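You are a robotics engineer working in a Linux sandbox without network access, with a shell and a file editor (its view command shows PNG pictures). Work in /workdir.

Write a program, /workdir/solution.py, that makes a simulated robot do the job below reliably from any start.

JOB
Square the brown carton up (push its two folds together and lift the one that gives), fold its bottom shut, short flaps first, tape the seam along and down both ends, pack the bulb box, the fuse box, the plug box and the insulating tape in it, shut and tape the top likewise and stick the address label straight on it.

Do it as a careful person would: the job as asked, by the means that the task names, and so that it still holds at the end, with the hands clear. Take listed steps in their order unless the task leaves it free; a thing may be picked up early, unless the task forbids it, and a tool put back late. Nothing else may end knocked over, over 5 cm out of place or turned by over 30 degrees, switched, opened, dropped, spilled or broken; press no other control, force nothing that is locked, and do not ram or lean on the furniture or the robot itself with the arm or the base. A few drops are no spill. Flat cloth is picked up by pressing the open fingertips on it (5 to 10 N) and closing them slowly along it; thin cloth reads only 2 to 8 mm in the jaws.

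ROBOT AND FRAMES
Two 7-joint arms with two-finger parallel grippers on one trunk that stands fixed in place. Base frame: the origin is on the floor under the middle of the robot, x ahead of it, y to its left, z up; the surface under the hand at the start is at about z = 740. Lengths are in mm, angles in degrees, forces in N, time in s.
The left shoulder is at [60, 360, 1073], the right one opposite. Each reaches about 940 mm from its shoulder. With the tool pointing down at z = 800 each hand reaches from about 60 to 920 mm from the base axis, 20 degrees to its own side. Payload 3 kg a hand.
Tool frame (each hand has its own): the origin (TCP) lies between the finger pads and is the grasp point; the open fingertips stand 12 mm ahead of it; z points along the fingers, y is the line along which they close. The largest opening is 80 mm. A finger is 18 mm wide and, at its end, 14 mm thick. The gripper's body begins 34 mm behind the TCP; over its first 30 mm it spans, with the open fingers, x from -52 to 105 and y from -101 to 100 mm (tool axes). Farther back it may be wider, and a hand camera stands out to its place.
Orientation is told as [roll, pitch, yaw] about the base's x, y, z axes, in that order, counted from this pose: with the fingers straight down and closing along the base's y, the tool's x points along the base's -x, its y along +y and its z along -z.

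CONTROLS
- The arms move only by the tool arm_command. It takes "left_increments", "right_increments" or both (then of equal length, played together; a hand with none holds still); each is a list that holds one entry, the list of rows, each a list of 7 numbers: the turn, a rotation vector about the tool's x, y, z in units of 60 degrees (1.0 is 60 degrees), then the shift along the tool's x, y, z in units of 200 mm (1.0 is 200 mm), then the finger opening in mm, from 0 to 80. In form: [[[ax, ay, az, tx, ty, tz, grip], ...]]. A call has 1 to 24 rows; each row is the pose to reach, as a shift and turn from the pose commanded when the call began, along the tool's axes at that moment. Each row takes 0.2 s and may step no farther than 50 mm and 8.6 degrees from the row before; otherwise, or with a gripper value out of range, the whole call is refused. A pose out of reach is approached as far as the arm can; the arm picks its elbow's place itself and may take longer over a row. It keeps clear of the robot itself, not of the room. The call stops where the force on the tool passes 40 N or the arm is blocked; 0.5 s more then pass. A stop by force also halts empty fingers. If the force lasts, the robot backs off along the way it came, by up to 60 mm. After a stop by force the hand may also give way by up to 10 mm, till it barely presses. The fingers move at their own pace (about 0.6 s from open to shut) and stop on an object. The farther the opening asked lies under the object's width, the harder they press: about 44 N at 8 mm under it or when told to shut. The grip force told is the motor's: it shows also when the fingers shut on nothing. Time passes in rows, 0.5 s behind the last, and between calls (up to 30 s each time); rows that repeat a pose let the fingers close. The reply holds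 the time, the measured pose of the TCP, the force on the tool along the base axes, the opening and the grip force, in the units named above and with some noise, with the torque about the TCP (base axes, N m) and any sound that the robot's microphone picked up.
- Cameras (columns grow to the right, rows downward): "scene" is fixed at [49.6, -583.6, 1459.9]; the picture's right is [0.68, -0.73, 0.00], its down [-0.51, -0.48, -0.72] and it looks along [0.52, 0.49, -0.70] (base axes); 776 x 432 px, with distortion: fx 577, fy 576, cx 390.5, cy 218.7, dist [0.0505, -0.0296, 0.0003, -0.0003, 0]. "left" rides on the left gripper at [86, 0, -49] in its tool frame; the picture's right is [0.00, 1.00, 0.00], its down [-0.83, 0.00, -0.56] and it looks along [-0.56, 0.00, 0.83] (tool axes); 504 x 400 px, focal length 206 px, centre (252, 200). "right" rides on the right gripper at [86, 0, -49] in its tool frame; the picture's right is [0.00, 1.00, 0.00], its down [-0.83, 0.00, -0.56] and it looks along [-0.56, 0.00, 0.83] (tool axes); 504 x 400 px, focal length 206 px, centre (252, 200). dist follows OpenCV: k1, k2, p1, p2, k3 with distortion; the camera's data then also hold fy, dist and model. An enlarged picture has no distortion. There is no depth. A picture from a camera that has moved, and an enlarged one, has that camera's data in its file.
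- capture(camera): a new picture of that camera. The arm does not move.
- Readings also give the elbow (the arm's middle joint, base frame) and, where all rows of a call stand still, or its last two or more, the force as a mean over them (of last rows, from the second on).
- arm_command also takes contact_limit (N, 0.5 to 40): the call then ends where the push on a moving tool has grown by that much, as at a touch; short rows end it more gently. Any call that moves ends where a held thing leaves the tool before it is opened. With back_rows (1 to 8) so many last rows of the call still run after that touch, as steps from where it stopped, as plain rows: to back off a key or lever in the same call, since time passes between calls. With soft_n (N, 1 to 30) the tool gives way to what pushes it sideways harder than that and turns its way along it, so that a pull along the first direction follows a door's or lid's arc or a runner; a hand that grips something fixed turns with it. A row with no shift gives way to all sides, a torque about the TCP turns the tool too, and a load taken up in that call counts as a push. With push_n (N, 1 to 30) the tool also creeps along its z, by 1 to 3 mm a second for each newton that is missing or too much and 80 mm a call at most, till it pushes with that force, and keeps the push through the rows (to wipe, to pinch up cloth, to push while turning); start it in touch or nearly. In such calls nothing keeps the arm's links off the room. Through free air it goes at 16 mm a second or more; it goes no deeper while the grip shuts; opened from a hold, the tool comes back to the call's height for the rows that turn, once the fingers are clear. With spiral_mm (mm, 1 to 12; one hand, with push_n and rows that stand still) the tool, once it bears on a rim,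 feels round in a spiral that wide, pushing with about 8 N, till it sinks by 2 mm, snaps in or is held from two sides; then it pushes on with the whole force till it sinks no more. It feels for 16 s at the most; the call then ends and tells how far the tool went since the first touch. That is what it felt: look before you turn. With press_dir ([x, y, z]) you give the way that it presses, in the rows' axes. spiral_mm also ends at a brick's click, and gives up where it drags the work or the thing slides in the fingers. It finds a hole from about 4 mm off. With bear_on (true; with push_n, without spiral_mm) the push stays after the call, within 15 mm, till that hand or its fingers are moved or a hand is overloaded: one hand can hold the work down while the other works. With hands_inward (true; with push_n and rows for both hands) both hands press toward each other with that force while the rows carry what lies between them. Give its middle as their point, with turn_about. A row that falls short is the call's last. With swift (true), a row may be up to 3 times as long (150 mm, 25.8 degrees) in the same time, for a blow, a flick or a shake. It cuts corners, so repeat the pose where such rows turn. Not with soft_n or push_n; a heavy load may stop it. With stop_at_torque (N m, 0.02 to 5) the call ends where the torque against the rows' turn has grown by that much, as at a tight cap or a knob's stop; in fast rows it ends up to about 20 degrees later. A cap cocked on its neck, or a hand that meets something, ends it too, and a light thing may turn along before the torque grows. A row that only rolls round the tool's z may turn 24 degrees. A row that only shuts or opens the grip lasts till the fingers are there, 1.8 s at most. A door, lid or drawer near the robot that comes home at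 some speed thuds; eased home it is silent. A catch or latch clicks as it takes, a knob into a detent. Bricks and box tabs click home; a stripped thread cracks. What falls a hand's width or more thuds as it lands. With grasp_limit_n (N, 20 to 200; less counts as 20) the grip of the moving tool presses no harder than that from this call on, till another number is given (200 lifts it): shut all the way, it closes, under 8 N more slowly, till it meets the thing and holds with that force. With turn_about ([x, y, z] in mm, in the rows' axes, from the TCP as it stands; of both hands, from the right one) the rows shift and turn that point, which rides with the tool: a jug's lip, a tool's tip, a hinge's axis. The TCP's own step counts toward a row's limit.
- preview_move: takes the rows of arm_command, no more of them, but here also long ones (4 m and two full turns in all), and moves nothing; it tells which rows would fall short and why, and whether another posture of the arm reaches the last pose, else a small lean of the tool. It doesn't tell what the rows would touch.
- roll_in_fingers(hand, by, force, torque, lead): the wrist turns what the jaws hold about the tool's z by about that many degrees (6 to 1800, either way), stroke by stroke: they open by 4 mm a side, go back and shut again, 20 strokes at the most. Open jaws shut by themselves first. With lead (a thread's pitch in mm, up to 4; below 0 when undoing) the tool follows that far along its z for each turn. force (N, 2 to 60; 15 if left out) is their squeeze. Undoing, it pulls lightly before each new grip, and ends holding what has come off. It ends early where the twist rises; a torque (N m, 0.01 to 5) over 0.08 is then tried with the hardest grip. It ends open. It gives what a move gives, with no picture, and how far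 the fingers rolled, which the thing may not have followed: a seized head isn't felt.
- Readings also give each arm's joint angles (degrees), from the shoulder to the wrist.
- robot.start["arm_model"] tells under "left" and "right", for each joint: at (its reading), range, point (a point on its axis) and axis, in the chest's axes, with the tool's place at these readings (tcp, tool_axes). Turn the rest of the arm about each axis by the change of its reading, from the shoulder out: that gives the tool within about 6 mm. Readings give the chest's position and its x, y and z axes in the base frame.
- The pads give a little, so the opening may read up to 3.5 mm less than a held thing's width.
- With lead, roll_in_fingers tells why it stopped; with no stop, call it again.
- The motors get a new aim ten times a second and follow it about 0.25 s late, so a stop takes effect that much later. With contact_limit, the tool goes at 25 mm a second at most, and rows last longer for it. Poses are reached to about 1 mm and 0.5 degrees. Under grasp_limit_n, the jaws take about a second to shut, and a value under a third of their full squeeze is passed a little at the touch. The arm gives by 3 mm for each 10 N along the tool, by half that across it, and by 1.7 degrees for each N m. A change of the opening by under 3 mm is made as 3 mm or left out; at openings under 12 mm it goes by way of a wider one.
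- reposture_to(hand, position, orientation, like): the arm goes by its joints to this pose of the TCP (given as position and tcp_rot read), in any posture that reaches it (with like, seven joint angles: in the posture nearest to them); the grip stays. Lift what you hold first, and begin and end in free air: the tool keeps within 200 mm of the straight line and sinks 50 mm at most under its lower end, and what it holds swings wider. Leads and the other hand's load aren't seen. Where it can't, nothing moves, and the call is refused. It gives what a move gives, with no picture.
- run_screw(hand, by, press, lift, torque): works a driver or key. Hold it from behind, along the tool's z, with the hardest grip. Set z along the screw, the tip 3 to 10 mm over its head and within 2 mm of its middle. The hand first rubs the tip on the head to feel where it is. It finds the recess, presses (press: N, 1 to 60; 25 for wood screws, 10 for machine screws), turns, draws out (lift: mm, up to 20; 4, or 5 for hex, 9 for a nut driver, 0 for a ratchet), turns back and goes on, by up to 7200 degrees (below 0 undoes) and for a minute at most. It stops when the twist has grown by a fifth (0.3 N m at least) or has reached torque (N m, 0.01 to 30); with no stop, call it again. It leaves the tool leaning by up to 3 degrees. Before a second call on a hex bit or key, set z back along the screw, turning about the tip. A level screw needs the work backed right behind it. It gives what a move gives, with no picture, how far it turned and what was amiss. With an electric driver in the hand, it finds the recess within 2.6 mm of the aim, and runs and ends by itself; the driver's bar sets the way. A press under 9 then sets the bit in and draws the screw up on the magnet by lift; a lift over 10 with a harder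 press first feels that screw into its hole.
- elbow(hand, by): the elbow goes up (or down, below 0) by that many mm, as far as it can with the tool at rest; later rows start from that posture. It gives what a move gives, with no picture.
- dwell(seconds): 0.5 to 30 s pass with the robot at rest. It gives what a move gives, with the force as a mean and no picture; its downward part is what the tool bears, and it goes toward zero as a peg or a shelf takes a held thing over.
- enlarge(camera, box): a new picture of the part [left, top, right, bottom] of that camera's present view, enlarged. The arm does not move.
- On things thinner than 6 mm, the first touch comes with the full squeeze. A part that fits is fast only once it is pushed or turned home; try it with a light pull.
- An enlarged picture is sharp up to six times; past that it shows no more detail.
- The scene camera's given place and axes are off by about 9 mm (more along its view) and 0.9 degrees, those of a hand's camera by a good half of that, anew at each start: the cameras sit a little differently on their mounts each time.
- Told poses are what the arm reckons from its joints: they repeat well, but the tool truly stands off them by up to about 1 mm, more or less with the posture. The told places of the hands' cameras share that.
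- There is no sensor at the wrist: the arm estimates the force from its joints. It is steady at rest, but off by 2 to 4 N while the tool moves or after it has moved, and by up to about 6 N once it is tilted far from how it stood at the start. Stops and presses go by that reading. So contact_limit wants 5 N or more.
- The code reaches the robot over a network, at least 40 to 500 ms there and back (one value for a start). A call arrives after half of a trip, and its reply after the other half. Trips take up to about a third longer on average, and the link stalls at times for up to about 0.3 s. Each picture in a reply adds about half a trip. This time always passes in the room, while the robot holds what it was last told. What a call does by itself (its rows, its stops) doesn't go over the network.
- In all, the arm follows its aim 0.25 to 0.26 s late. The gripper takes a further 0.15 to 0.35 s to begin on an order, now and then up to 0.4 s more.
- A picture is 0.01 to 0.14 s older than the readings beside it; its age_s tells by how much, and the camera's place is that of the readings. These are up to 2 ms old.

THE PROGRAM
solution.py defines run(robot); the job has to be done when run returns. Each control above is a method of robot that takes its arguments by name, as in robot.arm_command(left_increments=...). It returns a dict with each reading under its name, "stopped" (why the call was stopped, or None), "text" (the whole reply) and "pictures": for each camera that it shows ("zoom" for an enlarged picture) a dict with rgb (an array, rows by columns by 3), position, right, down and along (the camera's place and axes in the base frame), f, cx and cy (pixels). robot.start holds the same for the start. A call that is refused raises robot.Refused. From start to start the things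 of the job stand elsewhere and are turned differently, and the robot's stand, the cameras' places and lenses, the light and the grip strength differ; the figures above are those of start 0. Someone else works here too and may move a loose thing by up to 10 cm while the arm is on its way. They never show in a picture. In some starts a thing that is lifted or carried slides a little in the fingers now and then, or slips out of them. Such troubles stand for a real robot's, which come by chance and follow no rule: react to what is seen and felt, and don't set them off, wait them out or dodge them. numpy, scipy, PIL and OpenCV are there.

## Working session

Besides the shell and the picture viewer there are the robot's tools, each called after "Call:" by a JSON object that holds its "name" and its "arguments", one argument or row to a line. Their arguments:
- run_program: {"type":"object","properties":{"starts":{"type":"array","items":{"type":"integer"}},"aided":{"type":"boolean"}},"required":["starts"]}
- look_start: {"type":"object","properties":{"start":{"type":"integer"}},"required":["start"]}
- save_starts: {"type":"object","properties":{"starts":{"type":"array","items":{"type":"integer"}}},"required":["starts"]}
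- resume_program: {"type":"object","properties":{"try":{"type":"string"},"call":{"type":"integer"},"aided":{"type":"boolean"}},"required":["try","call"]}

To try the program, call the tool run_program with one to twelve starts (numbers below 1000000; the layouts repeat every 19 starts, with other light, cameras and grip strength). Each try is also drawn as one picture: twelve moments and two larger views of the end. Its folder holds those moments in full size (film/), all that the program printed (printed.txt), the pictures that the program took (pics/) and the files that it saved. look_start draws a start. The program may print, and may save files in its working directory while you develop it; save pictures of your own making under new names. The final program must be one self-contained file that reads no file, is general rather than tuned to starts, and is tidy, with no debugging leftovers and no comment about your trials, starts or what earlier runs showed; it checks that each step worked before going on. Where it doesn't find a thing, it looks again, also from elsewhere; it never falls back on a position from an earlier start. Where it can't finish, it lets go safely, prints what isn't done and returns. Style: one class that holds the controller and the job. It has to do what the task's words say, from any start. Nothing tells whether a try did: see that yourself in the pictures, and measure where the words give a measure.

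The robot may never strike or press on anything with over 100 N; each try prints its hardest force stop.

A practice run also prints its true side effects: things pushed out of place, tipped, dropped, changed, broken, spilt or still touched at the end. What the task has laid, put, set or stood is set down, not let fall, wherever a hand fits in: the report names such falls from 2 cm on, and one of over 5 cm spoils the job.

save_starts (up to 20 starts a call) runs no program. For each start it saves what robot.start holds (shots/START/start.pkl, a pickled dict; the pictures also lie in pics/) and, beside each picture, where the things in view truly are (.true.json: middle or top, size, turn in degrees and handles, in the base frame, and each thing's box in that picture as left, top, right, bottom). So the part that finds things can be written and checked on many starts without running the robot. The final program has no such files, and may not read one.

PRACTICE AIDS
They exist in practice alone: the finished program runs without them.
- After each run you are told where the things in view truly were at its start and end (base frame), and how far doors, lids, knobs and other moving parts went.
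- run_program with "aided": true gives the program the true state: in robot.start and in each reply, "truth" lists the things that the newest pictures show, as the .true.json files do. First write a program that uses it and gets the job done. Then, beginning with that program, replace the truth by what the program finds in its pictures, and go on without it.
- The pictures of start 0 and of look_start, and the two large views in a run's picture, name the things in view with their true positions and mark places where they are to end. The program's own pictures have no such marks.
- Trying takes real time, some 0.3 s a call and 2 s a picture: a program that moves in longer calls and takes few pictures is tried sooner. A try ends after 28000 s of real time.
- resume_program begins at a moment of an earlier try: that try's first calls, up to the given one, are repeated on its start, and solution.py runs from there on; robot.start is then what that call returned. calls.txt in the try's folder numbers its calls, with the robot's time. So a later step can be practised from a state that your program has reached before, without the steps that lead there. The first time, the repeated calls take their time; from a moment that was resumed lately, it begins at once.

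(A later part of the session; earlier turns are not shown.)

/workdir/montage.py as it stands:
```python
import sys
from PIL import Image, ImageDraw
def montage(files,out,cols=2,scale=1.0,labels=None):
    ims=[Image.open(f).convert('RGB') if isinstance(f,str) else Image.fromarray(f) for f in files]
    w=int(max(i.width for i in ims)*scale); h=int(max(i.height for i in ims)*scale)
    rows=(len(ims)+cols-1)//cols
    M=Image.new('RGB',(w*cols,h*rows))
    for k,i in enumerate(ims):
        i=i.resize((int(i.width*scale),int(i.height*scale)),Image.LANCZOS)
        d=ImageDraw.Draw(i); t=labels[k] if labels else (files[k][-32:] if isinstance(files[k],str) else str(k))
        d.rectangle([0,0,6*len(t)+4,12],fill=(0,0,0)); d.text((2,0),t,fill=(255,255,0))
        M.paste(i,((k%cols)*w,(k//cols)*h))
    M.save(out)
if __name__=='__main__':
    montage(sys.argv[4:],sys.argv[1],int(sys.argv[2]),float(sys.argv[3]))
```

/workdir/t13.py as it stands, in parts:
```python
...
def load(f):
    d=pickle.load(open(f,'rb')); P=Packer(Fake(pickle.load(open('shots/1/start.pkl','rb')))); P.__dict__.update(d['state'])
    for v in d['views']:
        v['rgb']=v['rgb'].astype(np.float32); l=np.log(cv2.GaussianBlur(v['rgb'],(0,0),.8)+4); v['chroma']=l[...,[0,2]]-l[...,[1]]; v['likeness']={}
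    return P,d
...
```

```bash
cd /workdir && cat src/b_motion.py
```

```text
    def __init__(self, robot):
        self.robot = robot
        self.now = robot.start
        self.rng = np.random.default_rng(1)
        self.chains = {hand: self.chain_of(robot.start, hand) for hand in HANDS}
        self.aim = {hand: (*self.pose(hand), min(self.opening(hand), 80)) for hand in HANDS}
        self.trail = []
        self.loads = {hand: NO_LOAD for hand in HANDS}
        self.held = None
        self.mounts = {hand: np.zeros(6) for hand in HANDS}
        self.lens = {hand: {key: robot.start['pictures'][hand][key] for key in ('f', 'cx', 'cy')} for hand in HANDS}
        self.things = {}
        self.places = {}
        self.lies = {name: ways_to_lie(name)[0] for name in (*GOODS, 'tape gun')}
        self.desk = None
        self.stance, self.skew, self.flaps = 'lying', 88.0, np.zeros(4)
        self.seat, self.gun_home = GUN_SEAT, None
        self.strokes = self.strokes_seen = self.rips = 0
        self.packed, self.jumbled, self.packing_side = set(), False, 1
        self.label_taken = False

    # ------------------------------------------------------------------ moving

    def pose(self, hand):
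        turn = Rotation.from_euler('xyz', self.now[hand + '_tcp_rot'], degrees=True)
        return vec(*self.now[hand + '_position']), turn.as_matrix() @ FINGERS_DOWN

    def angles(self, hand):
        return vec(*self.now[hand + '_joint angles'])

    def opening(self, hand):
        return self.now[hand + '_gripper_width']

    def move(self, step=30, turn=7, hold=0, wait=0, options=None, **paths):
        """Runs one leg: the hands through their poses, then rows at rest.  False if it was cut short."""
        paths = rows_between(self.aim, paths, step, turn)
        rows = [dict(self.aim, **dict(zip(paths, poses))) for poses in zip(*paths.values())]
        rows += rows[-1:] * hold
        for first in range(0, len(rows), 24):
            batch = rows[first:first + 24]
            increments = {hand + '_increments': [[increment(self.aim[hand], row[hand]) for row in batch]]
                          for hand in paths}
            self.now = self.robot.arm_command(**increments, **(options or {}))
            self.rips += len(re.findall(r'\brip\b', self.now['text']))
            if self.now['stopped'] or 'out of reach' in self.now['text']:
                last = np.argmin([sum(np.linalg.norm(row[hand][0] - self.pose(hand)[0]) for hand in paths)
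                                  for row in batch])
                self.trail += [self.aim] + batch[:last]
                self.aim = dict(self.aim, **{hand: (*self.pose(hand), batch[last][hand][2]) for hand in paths})
                return False
            self.trail += [self.aim] + batch[:-1]
            self.aim = batch[-1]
        if wait:
            self.now = self.robot.dwell(seconds=wait)
        return True

    def play(self, legs):
        """Runs the legs.  If the last of several is out of reach, each hand goes as far as it can."""
        for leg in legs:
            if self.move(**leg):
                continue
            if self.now['stopped'] or leg is legs[0] or leg is not legs[-1]:
                raise RuntimeError(self.now['stopped'] or 'a pose is out of reach')
            for hand in leg.keys() & HANDS:
                if not self.move(**{hand: leg[hand]}):
                    self.move(**{hand: [shifted(self.aim[hand], 80 * UP)]})

    def grip(self, hand, opening, **options):
        self.play([{hand: [shifted(self.aim[hand], 0, opening)], 'hold': 4, 'options': options}])

    def lower(self, hand, pose, limit, step=8):
        """Moves to a pose unless something is in the way.  The joints' friction can feign a touch, so one counts
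        only if it is felt again at the same spot."""
        for again in range(5):
            before = self.aim[hand][0]
            if self.move(step=step, hold=2, options={'contact_limit': limit + 3 * bool(again)}, **{hand: [pose]}):
                return True
            if again and np.linalg.norm(self.aim[hand][0] - before) < 4:
                break
            step = 3
        return False

    def feel(self, hand, poses, felt):
        """Steps through the poses till felt(change of the force, change of the opening).  Gives that pose's number."""
        force, opening = vec(*self.now[hand + '_force']), self.opening(hand)
        for number, pose in enumerate(poses):
            self.play([{hand: [pose], 'step': 3, 'hold': 2}])
            if felt(self.now[hand + '_force'] - force, self.opening(hand) - opening):
                return number
        raise RuntimeError('the hand feels nothing where it should')

    def retrace(self):
        """Takes the hands back along the way they came since they were staged."""
        for _, rows in itertools.groupby(self.trail[::-1], lambda row: [row[hand][2] for hand in HANDS]):
            rows = list(rows)
            self.move(hold=3, **{hand: [shifted(self.aim[hand], 0, rows[0][hand][2])] for hand in HANDS})
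            if not self.move(**{hand: [row[hand] for row in rows] for hand in HANDS}):
                self.rise()
                break
        self.trail = []

    def rise(self):
        """Takes the hands a little off the carton and straight up."""
        for hand in HANDS[::-1]:
            pose = self.aim[hand]
            if (pose[0][2] + hand_spheres(80)[:, :3] @ pose[1][2]).min() < 1040:
                away = 15 * unit((pose[0] - self.places['carton']) * (1, 1, 0))
                self.move(step=10, **{hand: [shifted(pose, away), shifted(pose, away + 150 * UP)]})
        self.trail = []

    def reposture(self, hand, angles, pose=None):
        position, axes = pose[:2] if pose else (part[0] for part in self.forward(hand, angles[None])[:2])
        turn = roll_pitch_yaw(axes @ FINGERS_DOWN)
        self.now = self.robot.reposture_to(hand=hand, position=position.tolist(), orientation=turn.tolist(),
                                           like=angles.tolist())
        reached = self.pose(hand) if self.now['stopped'] else (position, axes)
        self.aim = dict(self.aim, **{hand: (*reached, self.aim[hand][2])})
        self.trail = []
        if self.now['stopped']:
            raise RuntimeError(self.now['stopped'])

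    def stage(self, legs, but=('carton',)):
        """Brings the hands to the first poses of the legs, in postures from which they can run them,
        clear of all things but the named ones.  An idle hand is parked."""
        postures = {}
        if legs:
            (cost,), (postures,) = self.rate(legs, [ORIGIN], 150, True, but)
            if cost >= NO_GO:
                raise RuntimeError('no posture of the arms fits')
        firsts = {hand: next((leg[hand][0] for leg in legs if hand in leg), PARKED[hand]) for hand in HANDS}
        goals = {hand: postures[hand] if hand in postures else self.parked(hand) for hand in HANDS}
        for attempt in range(4):
            try:
                for hand, route in self.routes(goals, attempt):
                    for angles in route:
                        last = np.allclose(angles, goals[hand])
                        if np.abs(angles - self.angles(hand)).max() > 4 or (last and hand in postures):
                            self.reposture(hand, angles, firsts[hand] if last else None)
                return
            except self.robot.Refused:
                continue
        raise RuntimeError('no free way for the arms')

    def routes(self, goals, caution):
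        """Routes for both arms, one after the other; with caution, by way of a parked arm and of detours."""
        start = {hand: self.angles(hand) for hand in HANDS}

        def gap(hand, angles, other):
            return self.gap_between(self.arm_spheres(hand, angles), self.arm_spheres(HANDS[hand == 'left'], other))

        needed = min(60, gap('left', goals['left'], goals['right']) - 5)
        plans = [[(first, start[first], goals[first], start[second]),
                  (second, start[second], goals[second], goals[first])]
                 for first, second in (HANDS, HANDS[::-1]) if not caution]
        for first, second in (HANDS, HANDS[::-1])[::-1 if caution % 2 else 1]:
            aside = self.parked(first)
            plans.append([(first, start[first], aside, start[second]), (second, start[second], goals[second], aside),
                          (first, aside, goals[first], goals[second])])
        for plan in plans:
            if all(gap(hand, goal, other) > needed for hand, _, goal, other in plan):
                routes = [(move[0], self.route(*move, caution > 1)) for move in plan]
                if all(route for _, route in routes):
                    return routes
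        raise RuntimeError('no free way for the arms')

    def perform(self, legs, but=('carton',)):
        self.stage(legs, but)
        self.play(legs)

    # ------------------------------------------------------------------ planning

    @staticmethod
    def chain_of(start, hand):
        model, chest, origin = start['arm_model'][hand], np.array(start['chest axes']), vec(*start['chest position'])
        axes = np.array([unit(axis @ chest) for axis in np.array(model['axis'])])
        crosses = np.array([np.cross(np.eye(3), axis) for axis in axes])
        return {'at': vec(*model['at']), 'axes': axes, 'points': origin + np.array(model['point']) @ chest,
                'crosses': crosses, 'squares': crosses @ crosses, 'range': np.array(model['range']).T,
                'tcp': origin + vec(*model['tcp']) @ chest, 'tool': (np.array(model['tool_axes']) @ chest).T}

    def forward(self, hand, angles):
        """For many postures: the tool's position and axes, and each joint's axis and a point on it."""
        chain = self.chains[hand]
        change = (angles - chain['at'])[..., None, None]
        turns = np.eye(3) + sin(change) * chain['crosses'] + (1 - cos(change)) * chain['squares']
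        turn, shift = np.tile(np.eye(3), (len(angles), 1, 1)), 0
        axes, points = [], []
        for i in range(7):
            axes.append(turn @ chain['axes'][i])
            points.append(turn @ chain['points'][i] + shift)
            turn = turn @ turns[:, i]
            shift = points[-1] - turn @ chain['points'][i]
        return turn @ chain['tcp'] + shift, turn @ chain['tool'], np.stack(axes, 1), np.stack(points, 1)

    def toward(self, hand, angles, positions, frames):
        """One least-change step of many postures toward their poses, and how far off they were."""
        tcp, tool, axes, points = self.forward(hand, angles)
        turn = frames @ tool.transpose(0, 2, 1)
        swing = (turn[:, [2, 0, 1], [1, 2, 0]] - turn[:, [1, 2, 0], [2, 0, 1]]) / 2
        size = np.linalg.norm(swing, axis=1, keepdims=True) + 1e-9
        swing *= np.arctan2(size, (np.trace(turn, axis1=1, axis2=2)[:, None] - 1) / 2) / size
        error = np.hstack([(positions - tcp) / 300, swing])
        slopes = np.concatenate([np.cross(axes, tcp[:, None] - points) / 300, axes], 2)
        change = (slopes @ np.linalg.solve(slopes.transpose(0, 2, 1) @ slopes + 1e-4 * np.eye(6), error[..., None]))
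        change = np.degrees(change[..., 0])
        change /= np.maximum(np.abs(change).max(1, keepdims=True) / 30, 1)
        return angles + change, 300 * np.linalg.norm(error, axis=1)

    def arm_spheres(self, hand, angles):
        """Centres and radii of spheres that fill the arm from its base out, the hand and its load."""
        tcp, tool, axes, joints = self.forward(hand, angles.reshape(-1, 7))
        shoulder, bend, elbow, wrist = (joints[:, i] for i in (0, 2, 3, 5))
        links = [shoulder - 240 * UP, shoulder - 120 * UP, shoulder - 76 * axes[:, 1], shoulder + 76 * axes[:, 1],
                 (shoulder + bend) / 2, bend, elbow - 50 * axes[:, 3], elbow + 50 * axes[:, 3]]
        links += [wrist + share * (elbow - wrist) for share in (0.65, 0.3, 0)]
        links += [wrist + 0.15 * (elbow - wrist) + 75 * axes[:, 5], wrist + 82 * axes[:, 5]]
        spheres = np.vstack([hand_spheres(60), self.loads[hand]])
        centres = np.concatenate([np.stack(links, 1), tcp[:, None] + spheres[:, :3] @ tool.transpose(0, 2, 1)], 1)
        radii = np.r_[72, 72, 72, 72, 70, 70, 60, 60, 60, 58, 64, 50, 50, spheres[:, 3]]
        return centres.reshape(angles.shape[:-1] + (-1, 3)), radii

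    @staticmethod
    def part_of(spheres, part):
        return spheres[0][..., part, :], spheres[1][part]

    def own_gap(self, spheres):
        return np.minimum(self.gap_between(self.part_of(spheres, UPPER_ARM), self.part_of(spheres, WRIST_AND_HAND)),
                          self.gap_between(self.part_of(spheres, WRIST), TRUNK))

    @staticmethod
    def gap_between(one, other):
        """Least gap between two sets of spheres, each (centres, radii)."""
        squares = ((one[0] ** 2).sum(-1)[..., None] + (other[0] ** 2).sum(-1)[..., None, :]
                   - 2 * one[0] @ np.swapaxes(other[0], -1, -2))
        return (np.sqrt(np.maximum(squares, 0)) - one[1][:, None] - other[1]).min((-1, -2))

    def obstacles(self, *but):
        return [part for name, solids in self.things.items() if name not in but for part in solids]

    def postures_for(self, hand, positions, frames, tries, but):
        """Postures from which the arm follows each of many paths.  Gives for each its path's number,
        its cost, and the joint angles on the way."""
        low, high = self.chains[hand]['range']
        seeds = EASY_POSTURE + POSTURE_SPREAD * np.random.default_rng(2).normal(size=(tries, 7))
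        seeds[:2] = self.angles(hand), EASY_POSTURE
        owners = np.repeat(np.arange(positions.shape[1]), tries)
        angles = np.tile(seeds, (positions.shape[1], 1))
        for _ in range(16):
            angles, off = self.toward(hand, np.clip(angles, low + 8, high - 8), positions[0, owners], frames[0, owners])
        found = np.flatnonzero(off < 2)
        found = found[np.unique(np.column_stack([owners, angles // 12])[found], axis=0, return_index=True)[1]]
        owners, way, worst = owners[found], [angles[found]], np.zeros(len(found))
        for position, frame in zip(positions[1:], frames[1:]):
            angles, _ = self.toward(hand, way[-1], position[owners], frame[owners])
            angles, off = self.toward(hand, angles, position[owners], frame[owners])
            way.append(angles)
            worst = np.maximum(worst, off)
        way = np.array(way)
        costs = (penalty(np.minimum(way - low - vec(0, 0, 0, 12, 0, 0, 0), high - way).min((0, 2)), 18, 2)
                 + penalty(np.abs(np.diff(way, axis=0, prepend=way[:1])).max((0, 2)), 20, 40) + NO_GO * (worst > 20)
                 + 0.3 * (((way - EASY_POSTURE) / POSTURE_SPREAD) ** 2).mean(0).sum(1))
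        fit = costs < NO_GO
        owners, costs, way = owners[fit], costs[fit], way[:, fit]
        if len(owners):
            spheres = self.arm_spheres(hand, way[::2])
            centres, radii = self.part_of(spheres, FOREARM)
            room = np.minimum(gaps(centres, self.obstacles(*but)), centres[..., 2] - TABLE) - radii
            costs += penalty(room.min((0, 2)), 45, 5) + penalty(self.own_gap(spheres).min(0), 55, 12)
        return owners, costs, way

    def rate(self, legs, places, tries=16, from_here=False, but=('carton',)):
        """What it costs to run the legs at each of the places, and the best postures to begin from."""
        if len(places) > 40:
            parts = [self.rate(legs, places[i:i + 40], tries, from_here, but) for i in range(0, len(places), 40)]
            return np.concatenate([costs for costs, _ in parts]), [start for _, starts in parts for start in starts]
        rows = {hand: [next(leg[hand][0] for leg in legs if hand in leg)]
                for hand in HANDS if any(hand in leg for leg in legs)}
        for leg in legs:
            start = {hand: path[-1] for hand, path in rows.items()}
            steps = rows_between(start, {hand: leg.get(hand, [start[hand]]) for hand in rows}, 15, 4)
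            count = len(next(iter(steps.values())))
            for i in range(count):
                apart = max(max(np.linalg.norm(steps[hand][i][0] - path[-1][0]) / 45,
                                angle_between(steps[hand][i][1], path[-1][1]) / 10) for hand, path in rows.items())
                if apart > (1 if i < count - 1 else 0.2):
                    for hand, path in rows.items():
                        path.append(steps[hand][i])
        turns = np.array([yawed(place[2]) for place in places])
        costs, paths = np.zeros(len(places)), {}
        for hand, path in rows.items():
            positions = np.array([turns @ pose[0] for pose in path]) + np.asarray(places) * (1, 1, 0)
            paths[hand] = positions, np.array([turns @ pose[1] for pose in path])
            room = np.inf
            for position, frame, pose in zip(*paths[hand], path):
                spheres = np.vstack([hand_spheres(pose[2]), self.loads[hand]])
                centres = position[:, None] + spheres[:, :3] @ frame.transpose(0, 2, 1)
                room = np.minimum(room, (gaps(centres, self.obstacles(*but)) - spheres[:, 3]).min(1))
            costs += penalty(room, 25, 1)
        if len(rows) == 2:
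            spheres = hand_spheres(80)
            left, right = (np.array([p + spheres[:, :3] @ a.T for p, a, _ in rows[hand]]) for hand in HANDS)
            costs += penalty(self.gap_between((left, spheres[:, 3]), (right, spheres[:, 3])).min(), 20, 0)
        clear = np.flatnonzero(costs < NO_GO)
        best = [None] * len(places)
        if not len(clear):
            return costs, best
        choices = {hand: self.postures_for(hand, positions[:, clear], frames[:, clear], tries, but)
                   for hand, (positions, frames) in paths.items()}
        for number, index in enumerate(clear):
            options = {}
            for hand, (owners, cost, way) in choices.items():
                mine = np.flatnonzero(owners == number)
                cost = cost[mine] + from_here * 0.01 * np.abs(way[0, mine] - self.angles(hand)).max(1)
                order = cost.argsort()[:12 if from_here else 4]
                options[hand] = cost[order], way[:, mine[order]]
            if min(len(cost) for cost, _ in options.values()) == 0:
                costs[index] += 3 * NO_GO
                continue
            total = next(iter(options.values()))[0]
            if len(options) == 2:
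                left = self.arm_spheres('left', options['left'][1][::2, :, None])
                right = self.arm_spheres('right', options['right'][1][::2, None])
                gap = np.minimum(self.gap_between(self.part_of(left, ARM), right),
                                 self.gap_between(left, self.part_of(right, ARM))).min(0)
                total = options['left'][0][:, None] + options['right'][0] + penalty(gap, 90, 35)
            picks = np.unravel_index(total.argmin(), total.shape)
            costs[index] += total.min()
            best[index] = {hand: options[hand][1][0, pick] for hand, pick in zip(options, picks)}
        return costs, best

    def parked(self, hand):
        angles = EASY_POSTURE[None]
        for _ in range(12):
            angles, _ = self.toward(hand, angles, PARKED[hand][0][None], PARKED[hand][1][None])
        return angles[0]

    def route(self, hand, start, goal, other, detour):
        """Postures, a short way apart, that lead to the goal clear of everything; None if there are none."""
        other = self.arm_spheres(HANDS[hand == 'left'], other)
        low, high = self.chains[hand]['range']

        def room(angles):
            spheres = self.arm_spheres(hand, angles)
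            centres, radii = self.part_of(spheres, np.s_[FOREARM.start:])
            free = np.minimum(gaps(centres, self.obstacles()), centres[..., 2] - TABLE - 20) - radii
            return np.stack([free.min(-1), self.own_gap(spheres) - 15, self.gap_between(spheres, other) - 25], -1)

        needed = np.minimum(room(np.array([start, goal])).min(0) - 3, 35)
        vias = ((start + goal) / 2)[None]
        for spread in (0, 15, 30, 45)[detour:]:
            if spread:
                middles = np.where(self.rng.random((120, 1)) < 0.7, (start + goal) / 2, self.parked(hand))
                vias = np.clip(middles + spread * self.rng.normal(size=(120, 7)), low + 12, high - 12)
            shares = np.linspace(0, 1, 14)[:, None, None]
            ways = np.concatenate([start + shares * (vias - start), vias + shares * (goal - vias)])
            lengths = np.linalg.norm(vias - start, axis=1) + np.linalg.norm(goal - vias, axis=1)
            lengths[(room(ways) < needed).any((0, 2))] = np.inf
            if np.isfinite(lengths.min()):
                stops = [start, vias[lengths.argmin()], goal] if spread else [start, goal]
                stride = 25 if len(self.loads[hand]) else 45
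                return [angles for one, two in zip(stops, stops[1:])
                        for angles in np.linspace(one, two, int(np.abs(two - one).max() / stride) + 2)[1:]]
        return None
```

```bash
cd /workdir && python3 lg.py 090_start52 2000 200 all | grep -n -a -i -E "^#|plug|Trouble|stopp" | head -80; cat t21.py; cat lg.py
```

```text
2:# PHASE 0 finding the things
40:# survey layout 14 desk 249.0 tape gun[-0.4 3.9 0.1]
41:# PHASE 1 squaring the carton
42:# station [504 -104.3 20 ]
55:# carton lying [469.2 -77.9 -144.4] moved [0.1 -5.5 2.7] err [0 0 0] skew 88.0 [-0 0 -0 0] ly0.82 W2/178/- F0/-/0/0 z742.0 tilt0
56:# station [504 -104.3 20 ]
68:# carton lying [480.8 -96.4 -110.5] moved [-5.1 8.7 1.5] err [0 0 0] skew 88.0 [0 0 -0 0] ly0.81 ly0.17 W2/178/- F0/-/0/0 z742.0 tilt0
69:# station [504 -104.3 20 ]
81:# carton lying [495.4 -105.9 -71.1] moved [-8.6 -1.6 -1.1] err [0 0 0] skew 88.0 [-0 0 0 0] ly0.78 ly0.13 W2/178/- F0/-/0/0 z742.0 tilt0
82:# station [495.4 -105.9 18.9]
103:# carton lying [522.3 -184.9 -71.8] moved [4.3 -12.7 -0.7] err [-3.2 -0.4 0.2] skew 4.1 [-10 2 4 5] ly0.75 W86/94/86 F-0/-0/0/0 z742.0 tilt0
104:# PHASE 2 standing it up
105:# station [384 -224.3 20 ]
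121:# carton inverted [382.9 -221.1 -70.7] moved [-1.1 3.2 -0.7] err [-0.6 0.4 -0.7] skew 3.0 [-1 -0 3 0] in0.72 W87/93/87 F0/-0/0/0 z866.0 tilt90
122:# PHASE 3 folding the short bottom flaps
136:# carton inverted [382.1 -220.9 -70.6] moved [-0.9 0.2 0.1] err [-0.9 0.1 0.4] skew 0.0 [-0 88 2 91] in0.73 in0.66 W90/90/90 F0/90/0/91 z866.0 tilt90
137:# PHASE 4 folding the long bottom flaps
138:# station [471 -176.3 40 ]
150:# carton inverted [469.5 -174.4 -140.1] moved [-1.5 1.9 -0.1] err [-1 0.1 -0.1] skew 1.0 [-0 92 0 90] in0.76 W89/91/89 F0/90/-0/91 z866.0 tilt90
165:# carton inverted [469.5 -174.5 -140.5] moved [-0 -0.1 -0.4] err [-1.5 -0.5 -0.5] skew 1.6 [50 92 52 89] in0.82 in0.47 W89/91/89 F52/90/52/91 z866.0 tilt90
166:# PHASE 5 taping the bottom
171:# near tape gun 0.7 [405 -454.4 9.6] err [-1 3.9 -0.4] q0.32
194:# gun True [22.3 -7 16.9] true [22.6 -7.1 17.3] g24
209:# tail pry 4.5 rips 3 w 22.3
219:# felt 6 w 22.0
236:# felt 7 w 22.0
239:# tail pry 0.0 rips 2 w 22.0
256:# near tape gun 3.8 [405.4 -450.6 9.1] err [-1.1 3.8 0.1] q0.33
261:# carton inverted [469.4 -171.4 -139.8] moved [-0.1 3.1 0.8] err [-1.6 0.6 -0.8] skew 1.7 [90 90 90 90] in0.68 W88/92/88 F90/90/90/91 z866.0 tilt90
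265:# tape 1 True 3
270:# tape -1 True 3
271:# PHASE 6 putting the tape gun back
272:# PHASE 7 tipping it on end
273:# station [519 -248.3 0 ]
292:# carton on end [516.7 -250.7 182 ] moved [-2.3 -2.5 2 ] err [0.2 -2.7 -89 ] skew -2.4 [2 3 3 0] on0.66 W88/92/- F1/-/1/0 z853.0 tilt88
293:# PHASE 8 tipping it upright
294:# station [544 -152.3 0 ]
311:# carton upright [539.2 -153.1 -1 ] moved [-4.8 -0.9 -1 ] err [-3.3 0.9 0 ] skew -1.7 [-0 3 1 1] up0.74 W88/92/88 F1/1/1/0 z792.0 tilt90
312:# PHASE 9 spreading the flaps
322:# carton upright [540.7 -153.5 -1.1] moved [1.5 -0.3 -0.2] err [-1.3 0.5 -0.1] skew -1.6 [-51 3 -49 -0] up0.79 up0.49 W88/92/- F-51/1/-52/0 z792.0 tilt90
323:# PHASE 10 packing the bulb box
329:# near bulb box 3.2 [341.3 157.5 -4.1] err [-1.7 -2.5 -0.1] q0.55
340:# inside bulb box True [0.9 -30.5 764 ] True
341:# PHASE 11 packing the fuse box
348:# near fuse box 1.8 [311.6 277.2 -46.7] err [-0.4 1.2 0.3] q0.27
364:# inside fuse box True [-0 -31.5 796 ] True
365:# PHASE 12 packing the plug box
370:# near plug box 0.5 [443.9 294.4 42.6] err [-0.1 0.4 -0.4] q0.18
372:377 t806 {'contact_limit': 9} STOP stopped in row 4 (left hand): the force on the tool changed by as much as was asked
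373:378 t807 {'contact_limit': 12} STOP stopped in row 4 (left hand): the force on the tool changed by as much as was asked
374:# RETRACE
377:# again plug box
380:# inside plug box False [-105.6 445.5 760 ] True
381:# again plug box [443.2 294.7 43.2] (60, 52, 40) tilt 0 q0.42 err [-0.8 0.7 0.2]
384:# near plug box 1.1 [444 294.1 42.4] err [-0 0.1 -0.6] q0.17
386:389 t821 {'contact_limit': 9} STOP stopped in row 4 (left hand): the force on the tool changed by as much as was asked
387:390 t822 {'contact_limit': 12} STOP stopped in row 4 (left hand): the force on the tool changed by as much as was asked
388:# RETRACE
391:# again plug box
394:# inside plug box False [-105.6 445.5 760 ] True
395:# again plug box [443.4 294.4 43.1] (60, 52, 40) tilt 0 q0.46 err [-0.6 0.4 0.1]
398:# near plug box 1.0 [444.3 294.2 42.5] err [0.3 0.2 -0.5] q0.23
400:401 t835 {'contact_limit': 9} STOP stopped in row 4 (left hand): the force on the tool changed by as much as was asked
401:402 t837 {'contact_limit': 12} STOP stopped in row 4 (left hand): the force on the tool changed by as much as was asked
402:# RETRACE
405:# again plug box
408:# inside plug box False [-105.6 445.5 760 ] True
409:# again plug box [443.1 294.6 43.2] (60, 52, 40) tilt 0 q0.42 err [-0.9 0.6 0.2]
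412:# near plug box 1.0 [443.7 294 43.8] err [-0.3 -0 0.8] q0.22
414:413 t850 {'contact_limit': 9} STOP stopped in row 4 (left hand): the force on the tool changed by as much as was asked
415:414 t851 {'contact_limit': 12} STOP stopped in row 3 (left hand): the force on the tool changed by as much as was asked
416:# RETRACE
419:# again plug box
422:# inside plug box False [-105.6 445.5 760 ] True
423:# again plug box [443.1 294.7 43.2] (60, 52, 40) tilt 0 q0.46 err [-0.9 0.7 0.2]
424:# NOT OK
425:# PHASE 12 packing the plug box
428:# near plug box 1.1 [443.9 294 43.6] err [-0.1 0 0.6] q0.20
430:425 t864 {'contact_limit': 9} STOP stopped in row 4 (left hand): the force on the tool changed by as much as was asked
431:426 t865 {'contact_limit': 12} STOP stopped in row 4 (left hand): the force on the tool changed by as much as was asked
from dry2 import *
import dry2,inspect
np.set_printoptions(precision=1)
def state(run,ph,start=None):
    n,st=pickle.load(open(f'runs/{run}/state{ph}.pkl','rb')); F=Fake(pickle.load(open(f'shots/{st["layout"]}/start.pkl','rb'))); P=F.P=Dry(F); P.__dict__.update(st); P.out=[]
    for h in HANDS:
        (c,),(q,)=P.rate([{h:[P.aim[h]]}],[ORIGIN],60,but=[k for k in P.things if k!='leaflet']); F.put(h,q[h] if q else P.parked(h),*P.aim[h][:2])
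    P.now=F.r; return P
def why(P,legs,but=('carton',)):
    old=dry2.penalty; rec=[]
    def pen(v,g,b):
        r=old(v,g,b); rec.append(f'{g}/{b}:{np.ravel(v)[np.argmin(r)]:.0f}' if np.size(v) else f'{g}/{b}:none'); return r
    dry2.penalty=pen; c=P.rate(legs,[ORIGIN],150,False,but)[0][0]; dry2.penalty=old; return '%.0f '%c+' '.join(rec)
if __name__=='__main__':
    P=state('076_start6',13); print(P.places['leaflet'],P.desk)
    for pl in (P.frame_of(False),vec(595,-209.7,0),vec(532,-258,0)): print(pl,why(P,at_place(P.raising(),pl)))
    P=state('076_start6',7); start=P.frame_of(False); print(start)
    for pl in (vec(595,-209.7,0),vec(535,-258,0),vec(565,-234,0)):
        print(pl,why(P,P.tipping(start,pl,1)),'|',why(P,at_place(P.spreading(),pl)),P.packing_costs(pl[None]),gaps(P.circle(140)+pl*(1,1,0)+752*UP,P.obstacles('carton')).min())
"""lg.py RUN [n] [width] [all|pattern] : notes (or all lines) of runs"""
import re,sys,glob
a=sys.argv[1:]+[None]*4; n=int(a[1] or 999); w=int(a[2] or 230)
for d in sorted(glob.glob('runs/%s*'%a[0])):
    out=[]
    for l in open(d+'/log.txt'):
        l=l.rstrip()
        if ' capture ' in l or ' enlarge ' in l: continue
        if a[3] in(None,'') and not (l[0]=='#' or 'STOP' in l or 'EXC' in l or ('>>' in l and 'rip' not in l)): continue
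        if a[3] not in(None,'','all','q') and not re.search(a[3],l): continue
        for p in (r'; the commanded pose.*',r' q\[[^]]*\]' if a[3]!='q' else 'zzz',r' T\[[^]]*\]',r'arm_com ',r' \(the readings are from after the stop\)'): l=re.sub(p,'',l)
        out.append(re.sub(' +',' ',l)[:w])
    print('==',d[5:]); print('\n'.join(out[-n:]))
```

```bash
cd /workdir && grep -a -n -E "^37[3-9] |^38[0-1] " runs/090_start52/log.txt | cut -c1-420; ls runs/090_start52 | head -30; ls runs/090_start52/pics | sed -n 1,400p | tr '\n' ' ' | cut -c1-1500; cat show.py; python3 - <<'E'
import json
t=json.load(open('truth19.json'))
print(type(t)); x=t[14] if isinstance(t,list) else t['14']
for o in (x if isinstance(x,list) else x.items()): print(str(o)[:300])
E
```

```text
420:373 repostu t801   |r [330 -559 1129] [0 0 0] F[1 1 0] T[0.07 0.22 0.02] w57.2 g0 q[-18 -42 -15 147 -10 74 -26]
421:374 arm_com t803   |l [448 291 886] [0 25 -47] F[0 2 0] T[-0.13 -0.14 0.26] w79.9 g0 q[6 4 9 142 -16 57 -20]
422:375 enlarge t0 {'camera': 'left'} 
424:376 arm_com t804   |l [447 291 811] [0 25 -47] F[0 3 -1] T[-0.33 -0.05 0.13] w79.9 g0 q[6 15 8 142 -22 46 -15]
425:377 arm_com t806 {'contact_limit': 9} STOP stopped in row 4 (left hand): the force on the tool changed by as much as was asked; the commanded pose now lies on the row's line, as far along as the tool got |l [447 291 796] [0 25 -47] F[-1 2 1] T[-0.23 -0.16 0.26] w79.9 g0 q[6 18 7 142 -23 44 -14] >>stopped in row 4 (left hand): the force on the tool changed by as much as was asked; the commanded pose now lies on th
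426:378 arm_com t807 {'contact_limit': 12} STOP stopped in row 4 (left hand): the force on the tool changed by as much as was asked; the commanded pose now lies on the row's line, as far along as the tool got |l [448 291 794] [0 24 -47] F[-2 4 4] T[-0.51 -0.47 0.24] w79.9 g0 q[6 18 7 142 -23 43 -14] >>stopped in row 4 (left hand): the force on the tool changed by as much as was asked; the commanded pose now lies on t
428:379 arm_com t810   |l [447 291 795] [0 24 -47] F[-1 3 5] T[-0.46 -0.53 0.34] w79.9 g0 q[6 18 7 142 -23 44 -14] |r [329 -560 1129] [0 0 0] F[0 2 0] T[-0.04 0.21 -0.04] w57.2 g0 q[-18 -42 -15 147 -10 75 -27]
429:380 arm_com t812   |l [449 289 975] [0 26 -47] F[0 2 -2] T[-0.2 -0.04 0.09] w79.9 g0 q[7 -5 9 138 -13 70 -25] |r [330 -560 1129] [0 0 0] F[0 2 0] T[-0.07 0.23 -0.09] w57.2 g0 q[-18 -42 -15 147 -10 75 -27]
431:381 repostu t813   |l [461 288 1033] [0 29 -20] F[0 1 -1] T[-0.08 -0.25 0.09] w79.9 g0 q[4 -4 8 126 -3 86 -7]
calls.txt
film
film.png
log.txt
pics
printed.txt
solution.py
state0.pkl
state1.pkl
state10.pkl
state11.pkl
state12.pkl
state2.pkl
state3.pkl
state4.pkl
state5.pkl
state6.pkl
state7.pkl
state8.pkl
state9.pkl
v071_carton.pkl
v084_carton.pkl
v097_carton.pkl
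v119_carton.pkl
v136_carton.pkl
v151_carton.pkl
v164_carton.pkl
v180_carton.pkl
v185_near.pkl
v208_gun.pkl
000_left.json 000_left.png 000_right.json 000_right.png 000_scene.json 000_scene.png 006_right.json 006_right.png 007_zoom.json 007_zoom.png 010_right.json 010_right.png 011_zoom.json 011_zoom.png 015_right.json 015_right.png 016_zoom.json 016_zoom.png 020_right.json 020_right.png 022_zoom.json 022_zoom.png 026_right.json 026_right.png 027_zoom.json 027_zoom.png 036_left.json 036_left.png 037_zoom.json 037_zoom.png 042_left.json 042_left.png 043_zoom.json 043_zoom.png 048_left.json 048_left.png 049_zoom.json 049_zoom.png 053_left.json 053_left.png 054_zoom.json 054_zoom.png 061_right.json 061_right.png 067_left.json 067_left.png 084_zoom.json 084_zoom.png 085_zoom.json 085_zoom.png 100_zoom.json 100_zoom.png 101_zoom.json 101_zoom.png 115_zoom.json 115_zoom.png 116_zoom.json 116_zoom.png 141_zoom.json 141_zoom.png 142_zoom.json 142_zoom.png 160_zoom.json 160_zoom.png 161_zoom.json 161_zoom.png 177_zoom.json 177_zoom.png 178_zoom.json 178_zoom.png 192_zoom.json 192_zoom.png 193_zoom.json 193_zoom.png 209_zoom.json 209_zoom.png 210_zoom.json 210_zoom.png 215_zoom.json 215_zoom.png 240_zoom.json 240_zoom.png 302_zoom.json 302_zoom.png 307_zoom.json 307_zoom.png 308_zoom.json 308_zoom.png 312_zoom.json 312_zoom.png 317_zoom.json 317_zoom.png 337_zoom.json 337_zoom.png 338_zoom.json 338_zoom.png 356_zoom.json 356_zoom.png 357_zoom.json 357_zoom.png 368_zoom.json 368_zoom.png 369_zoom.json 369_zoom.png 375_zoom.json 375_zoom.png 387_right.json 387_right.png 394_zoom.json 394_zoom.p
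import sys,glob,numpy as np
from PIL import Image
from montage import montage
# usage: show.py pattern cols scale gamma [slice] [run]
R=sorted(glob.glob('runs/*'))[-1] if len(sys.argv)<7 else glob.glob('runs/%s*'%sys.argv[6])[0]
f=sorted(glob.glob(R+'/'+sys.argv[1]))
if len(sys.argv)>5: f=eval('f[%s]'%sys.argv[5]) if ':' in sys.argv[5] else [f[i] for i in eval('[%s]'%sys.argv[5])]
g=float(sys.argv[4])
montage([(255*(np.array(Image.open(x).convert('RGB'))/255)**g).astype('uint8') for x in f],'v/a.png',int(sys.argv[2]),float(sys.argv[3]),[x.split('/')[-1] for x in f])
<class 'dict'>
('bulb box', {'name': 'bulb box', 'centre': [343.0, 160.0, 760.0], 'size': [85.0, 40.0, 40.0], 'yaw': -4.0, 'tilt': 0, 'foot_top_z': [740.0, 780.0]})
('inside', {'name': 'brown carton inside', 'top': [520.0, 24.0, 818.0], 'size': [208.0, 138.0], 'yaw': 177.0})
('fuse box', {'name': 'fuse box', 'centre': [312.0, 276.0, 752.0], 'size': [66.0, 42.0, 24.0], 'yaw': -47.0, 'tilt': 0, 'foot_top_z': [740.0, 764.0]})
('plug box', {'name': 'plug box', 'centre': [444.0, 294.0, 760.0], 'size': [60.0, 52.0, 40.0], 'yaw': -137.0, 'tilt': 0, 'foot_top_z': [740.0, 780.0]})
('insulating tape', {'name': 'insulating tape', 'centre': [453.0, 160.0, 749.0], 'size': [54.0, 53.0, 19.0], 'yaw': 90.0, 'tilt': 0, 'foot_top_z': [740.0, 759.0]})
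('address label', {'name': 'address label', 'centre': [558.0, 225.0, 815.0], 'size': [76.0, 114.0, 0.0], 'yaw': -90.0, 'tilt': 0, 'foot_top_z': [814.0, 816.0]})
('label feeder', {'name': 'label feeder', 'centre': [584.0, 225.0, 777.0], 'size': [120.0, 118.0, 75.0], 'yaw': -90.0, 'tilt': 0, 'foot_top_z': [740.0, 815.0]})
('left wall', {'name': 'brown carton left wall', 'centre': [553.0, -23.0, 748.0], 'moves': 'turns', 'axis': [0.06, 1.0, 0.0], 'pivot': [478.0, -18.0, 749.0], 'now': 2.0, 'shut_open': [90.0, 0.0]})
('left top flap', {'name': 'brown carton left top flap', 'centre': [548.0, -107.0, 748.0], 'handles': [[546.0, -137.0, 748.0]], 'moves': 'turns', 'axis': [1.0, -0.06, -0.03], 'pivot': [550.0, -69.0, 748.0], 'now': 0.0, 'shut_open': [90.0, 0.0]})
('front top flap', {'name': 'brown carton front top flap', 'centre': [513.0, -109.0, 742.0], 'handles': [[511.0, -139.0, 742.0]], 'moves': 'turns', 'axis': [-1.0, 0.06, 0.0], 'pivot': [515.0, -71.0, 742.0], 'now': 0.0, 'shut_open': [90.0, 0.0]})
('back wall', {'name': 'brown carton back wall', 'centre': [368.0, -12.0, 751.0], 'moves': 'turns', 'axis': [0.06, 1.0, 0.0], 'pivot': [258.0, -6.0, 749.0], 'now': 178.0, 'shut_open': [90.0, 0.0]})
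('back top flap', {'name': 'brown carton back top flap', 'centre': [363.0, -101.0, 751.0], 'handles': [[361.0, -131.0, 751.0]], 'moves': 'turns', 'axis': [1.0, -0.06, 0.0], 'pivot': [365.0, -63.0, 751.0], 'now': 0.0, 'shut_open': [90.0, 0.0]})
('left bottom flap', {'name': 'brown carton left bottom flap', 'centre': [557.0, 62.0, 748.0], 'handles': [[535.0, 93.0, 749.0]], 'moves': 'turns', 'axis': [-1.0, 0.06, 0.03], 'pivot': [555.0, 24.0, 748.0], 'now': 0.0, 'shut_open': [90.0, 0.0]})
('front bottom flap', {'name': 'brown carton front bottom flap', 'centre': [523.0, 68.0, 742.0], 'handles': [[560.0, 96.0, 742.0]], 'moves': 'turns', 'axis': [1.0, -0.06, 0.0], 'pivot': [520.0, 30.0, 742.0], 'now': 0.0, 'shut_open': [90.0, 0.0]})
('right top flap', {'name': 'brown carton right top flap', 'centre': [328.0, -95.0, 744.0], 'handles': [[327.0, -125.0, 744.0]], 'moves': 'turns', 'axis': [-1.0, 0.06, 0.03], 'pivot': [330.0, -57.0, 744.0], 'now': -0.0, 'shut_open': [90.0, 0.0]})
('back bottom flap', {'name': 'brown carton back bottom flap', 'centre': [373.0, 76.0, 751.0], 'handles': [[339.0, 108.0, 751.0]], 'moves': 'turns', 'axis': [-1.0, 0.06, 0.0], 'pivot': [371.0, 38.0, 751.0], 'now': 0.0, 'shut_open': [90.0, 0.0]})
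('right bottom flap', {'name': 'brown carton right bottom flap', 'centre': [338.0, 74.0, 744.0], 'handles': [[363.0, 103.0, 744.0]], 'moves': 'turns', 'axis': [1.0, -0.06, -0.03], 'pivot': [336.0, 36.0, 744.0], 'now': -0.0, 'shut_open': [90.0, 0.0]})
('red tape gun', {'name': 'red tape gun', 'centre': [457.0, -431.0, 769.0], 'size': [307.0, 125.0, 58.0], 'yaw': 10.0, 'tilt': 0, 'foot_top_z': [740.0, 798.0], 'handles': [[368.0, -464.0, 769.0]]})
('twine spool', {'name': 'twine spool', 'centre': [788.0, -425.0, 779.0], 'size': [92.0, 92.0, 78.0], 'yaw': 90.0, 'tilt': 0, 'foot_top_z': [740.0, 818.0]})
('brown carton', {'name': 'brown carton', 'centre': [518.0, -21.0, 742.0], 'size': [220.0, 101.0, 4.0], 'yaw': 177.0, 'tilt': 0, 'foot_top_z': [740.0, 743.0]})
('carton leaflet', {'name': 'carton leaflet', 'centre': [797.0, -105.0, 873.0], 'size': [420.0, 193.0, 265.0], 'yaw': -90.0, 'tilt': 0, 'foot_top_z': [740.0, 1005.0]})
('red t-shirt', {'name': 'red t-shirt', 'centre': [677.0, -712.0, 784.0], 'corners': [[592.0, -611.0, 742.0], [613.0, -788.0, 801.0], [767.0, -783.0, 743.0], [741.0, -565.0, 747.0]], 'top_z': 884.0, 'own_corners': [[770.0, -704.0, 743.0], [666.0, -731.0, 742.0], [757.0, -583.0, 752.0], [746.0, -772.
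('box file', {'name': 'box file', 'centre': [813.0, 215.0, 890.0], 'size': [60.0, 240.0, 300.0], 'yaw': -88.0, 'tilt': 0, 'foot_top_z': [740.0, 1040.0]})
```

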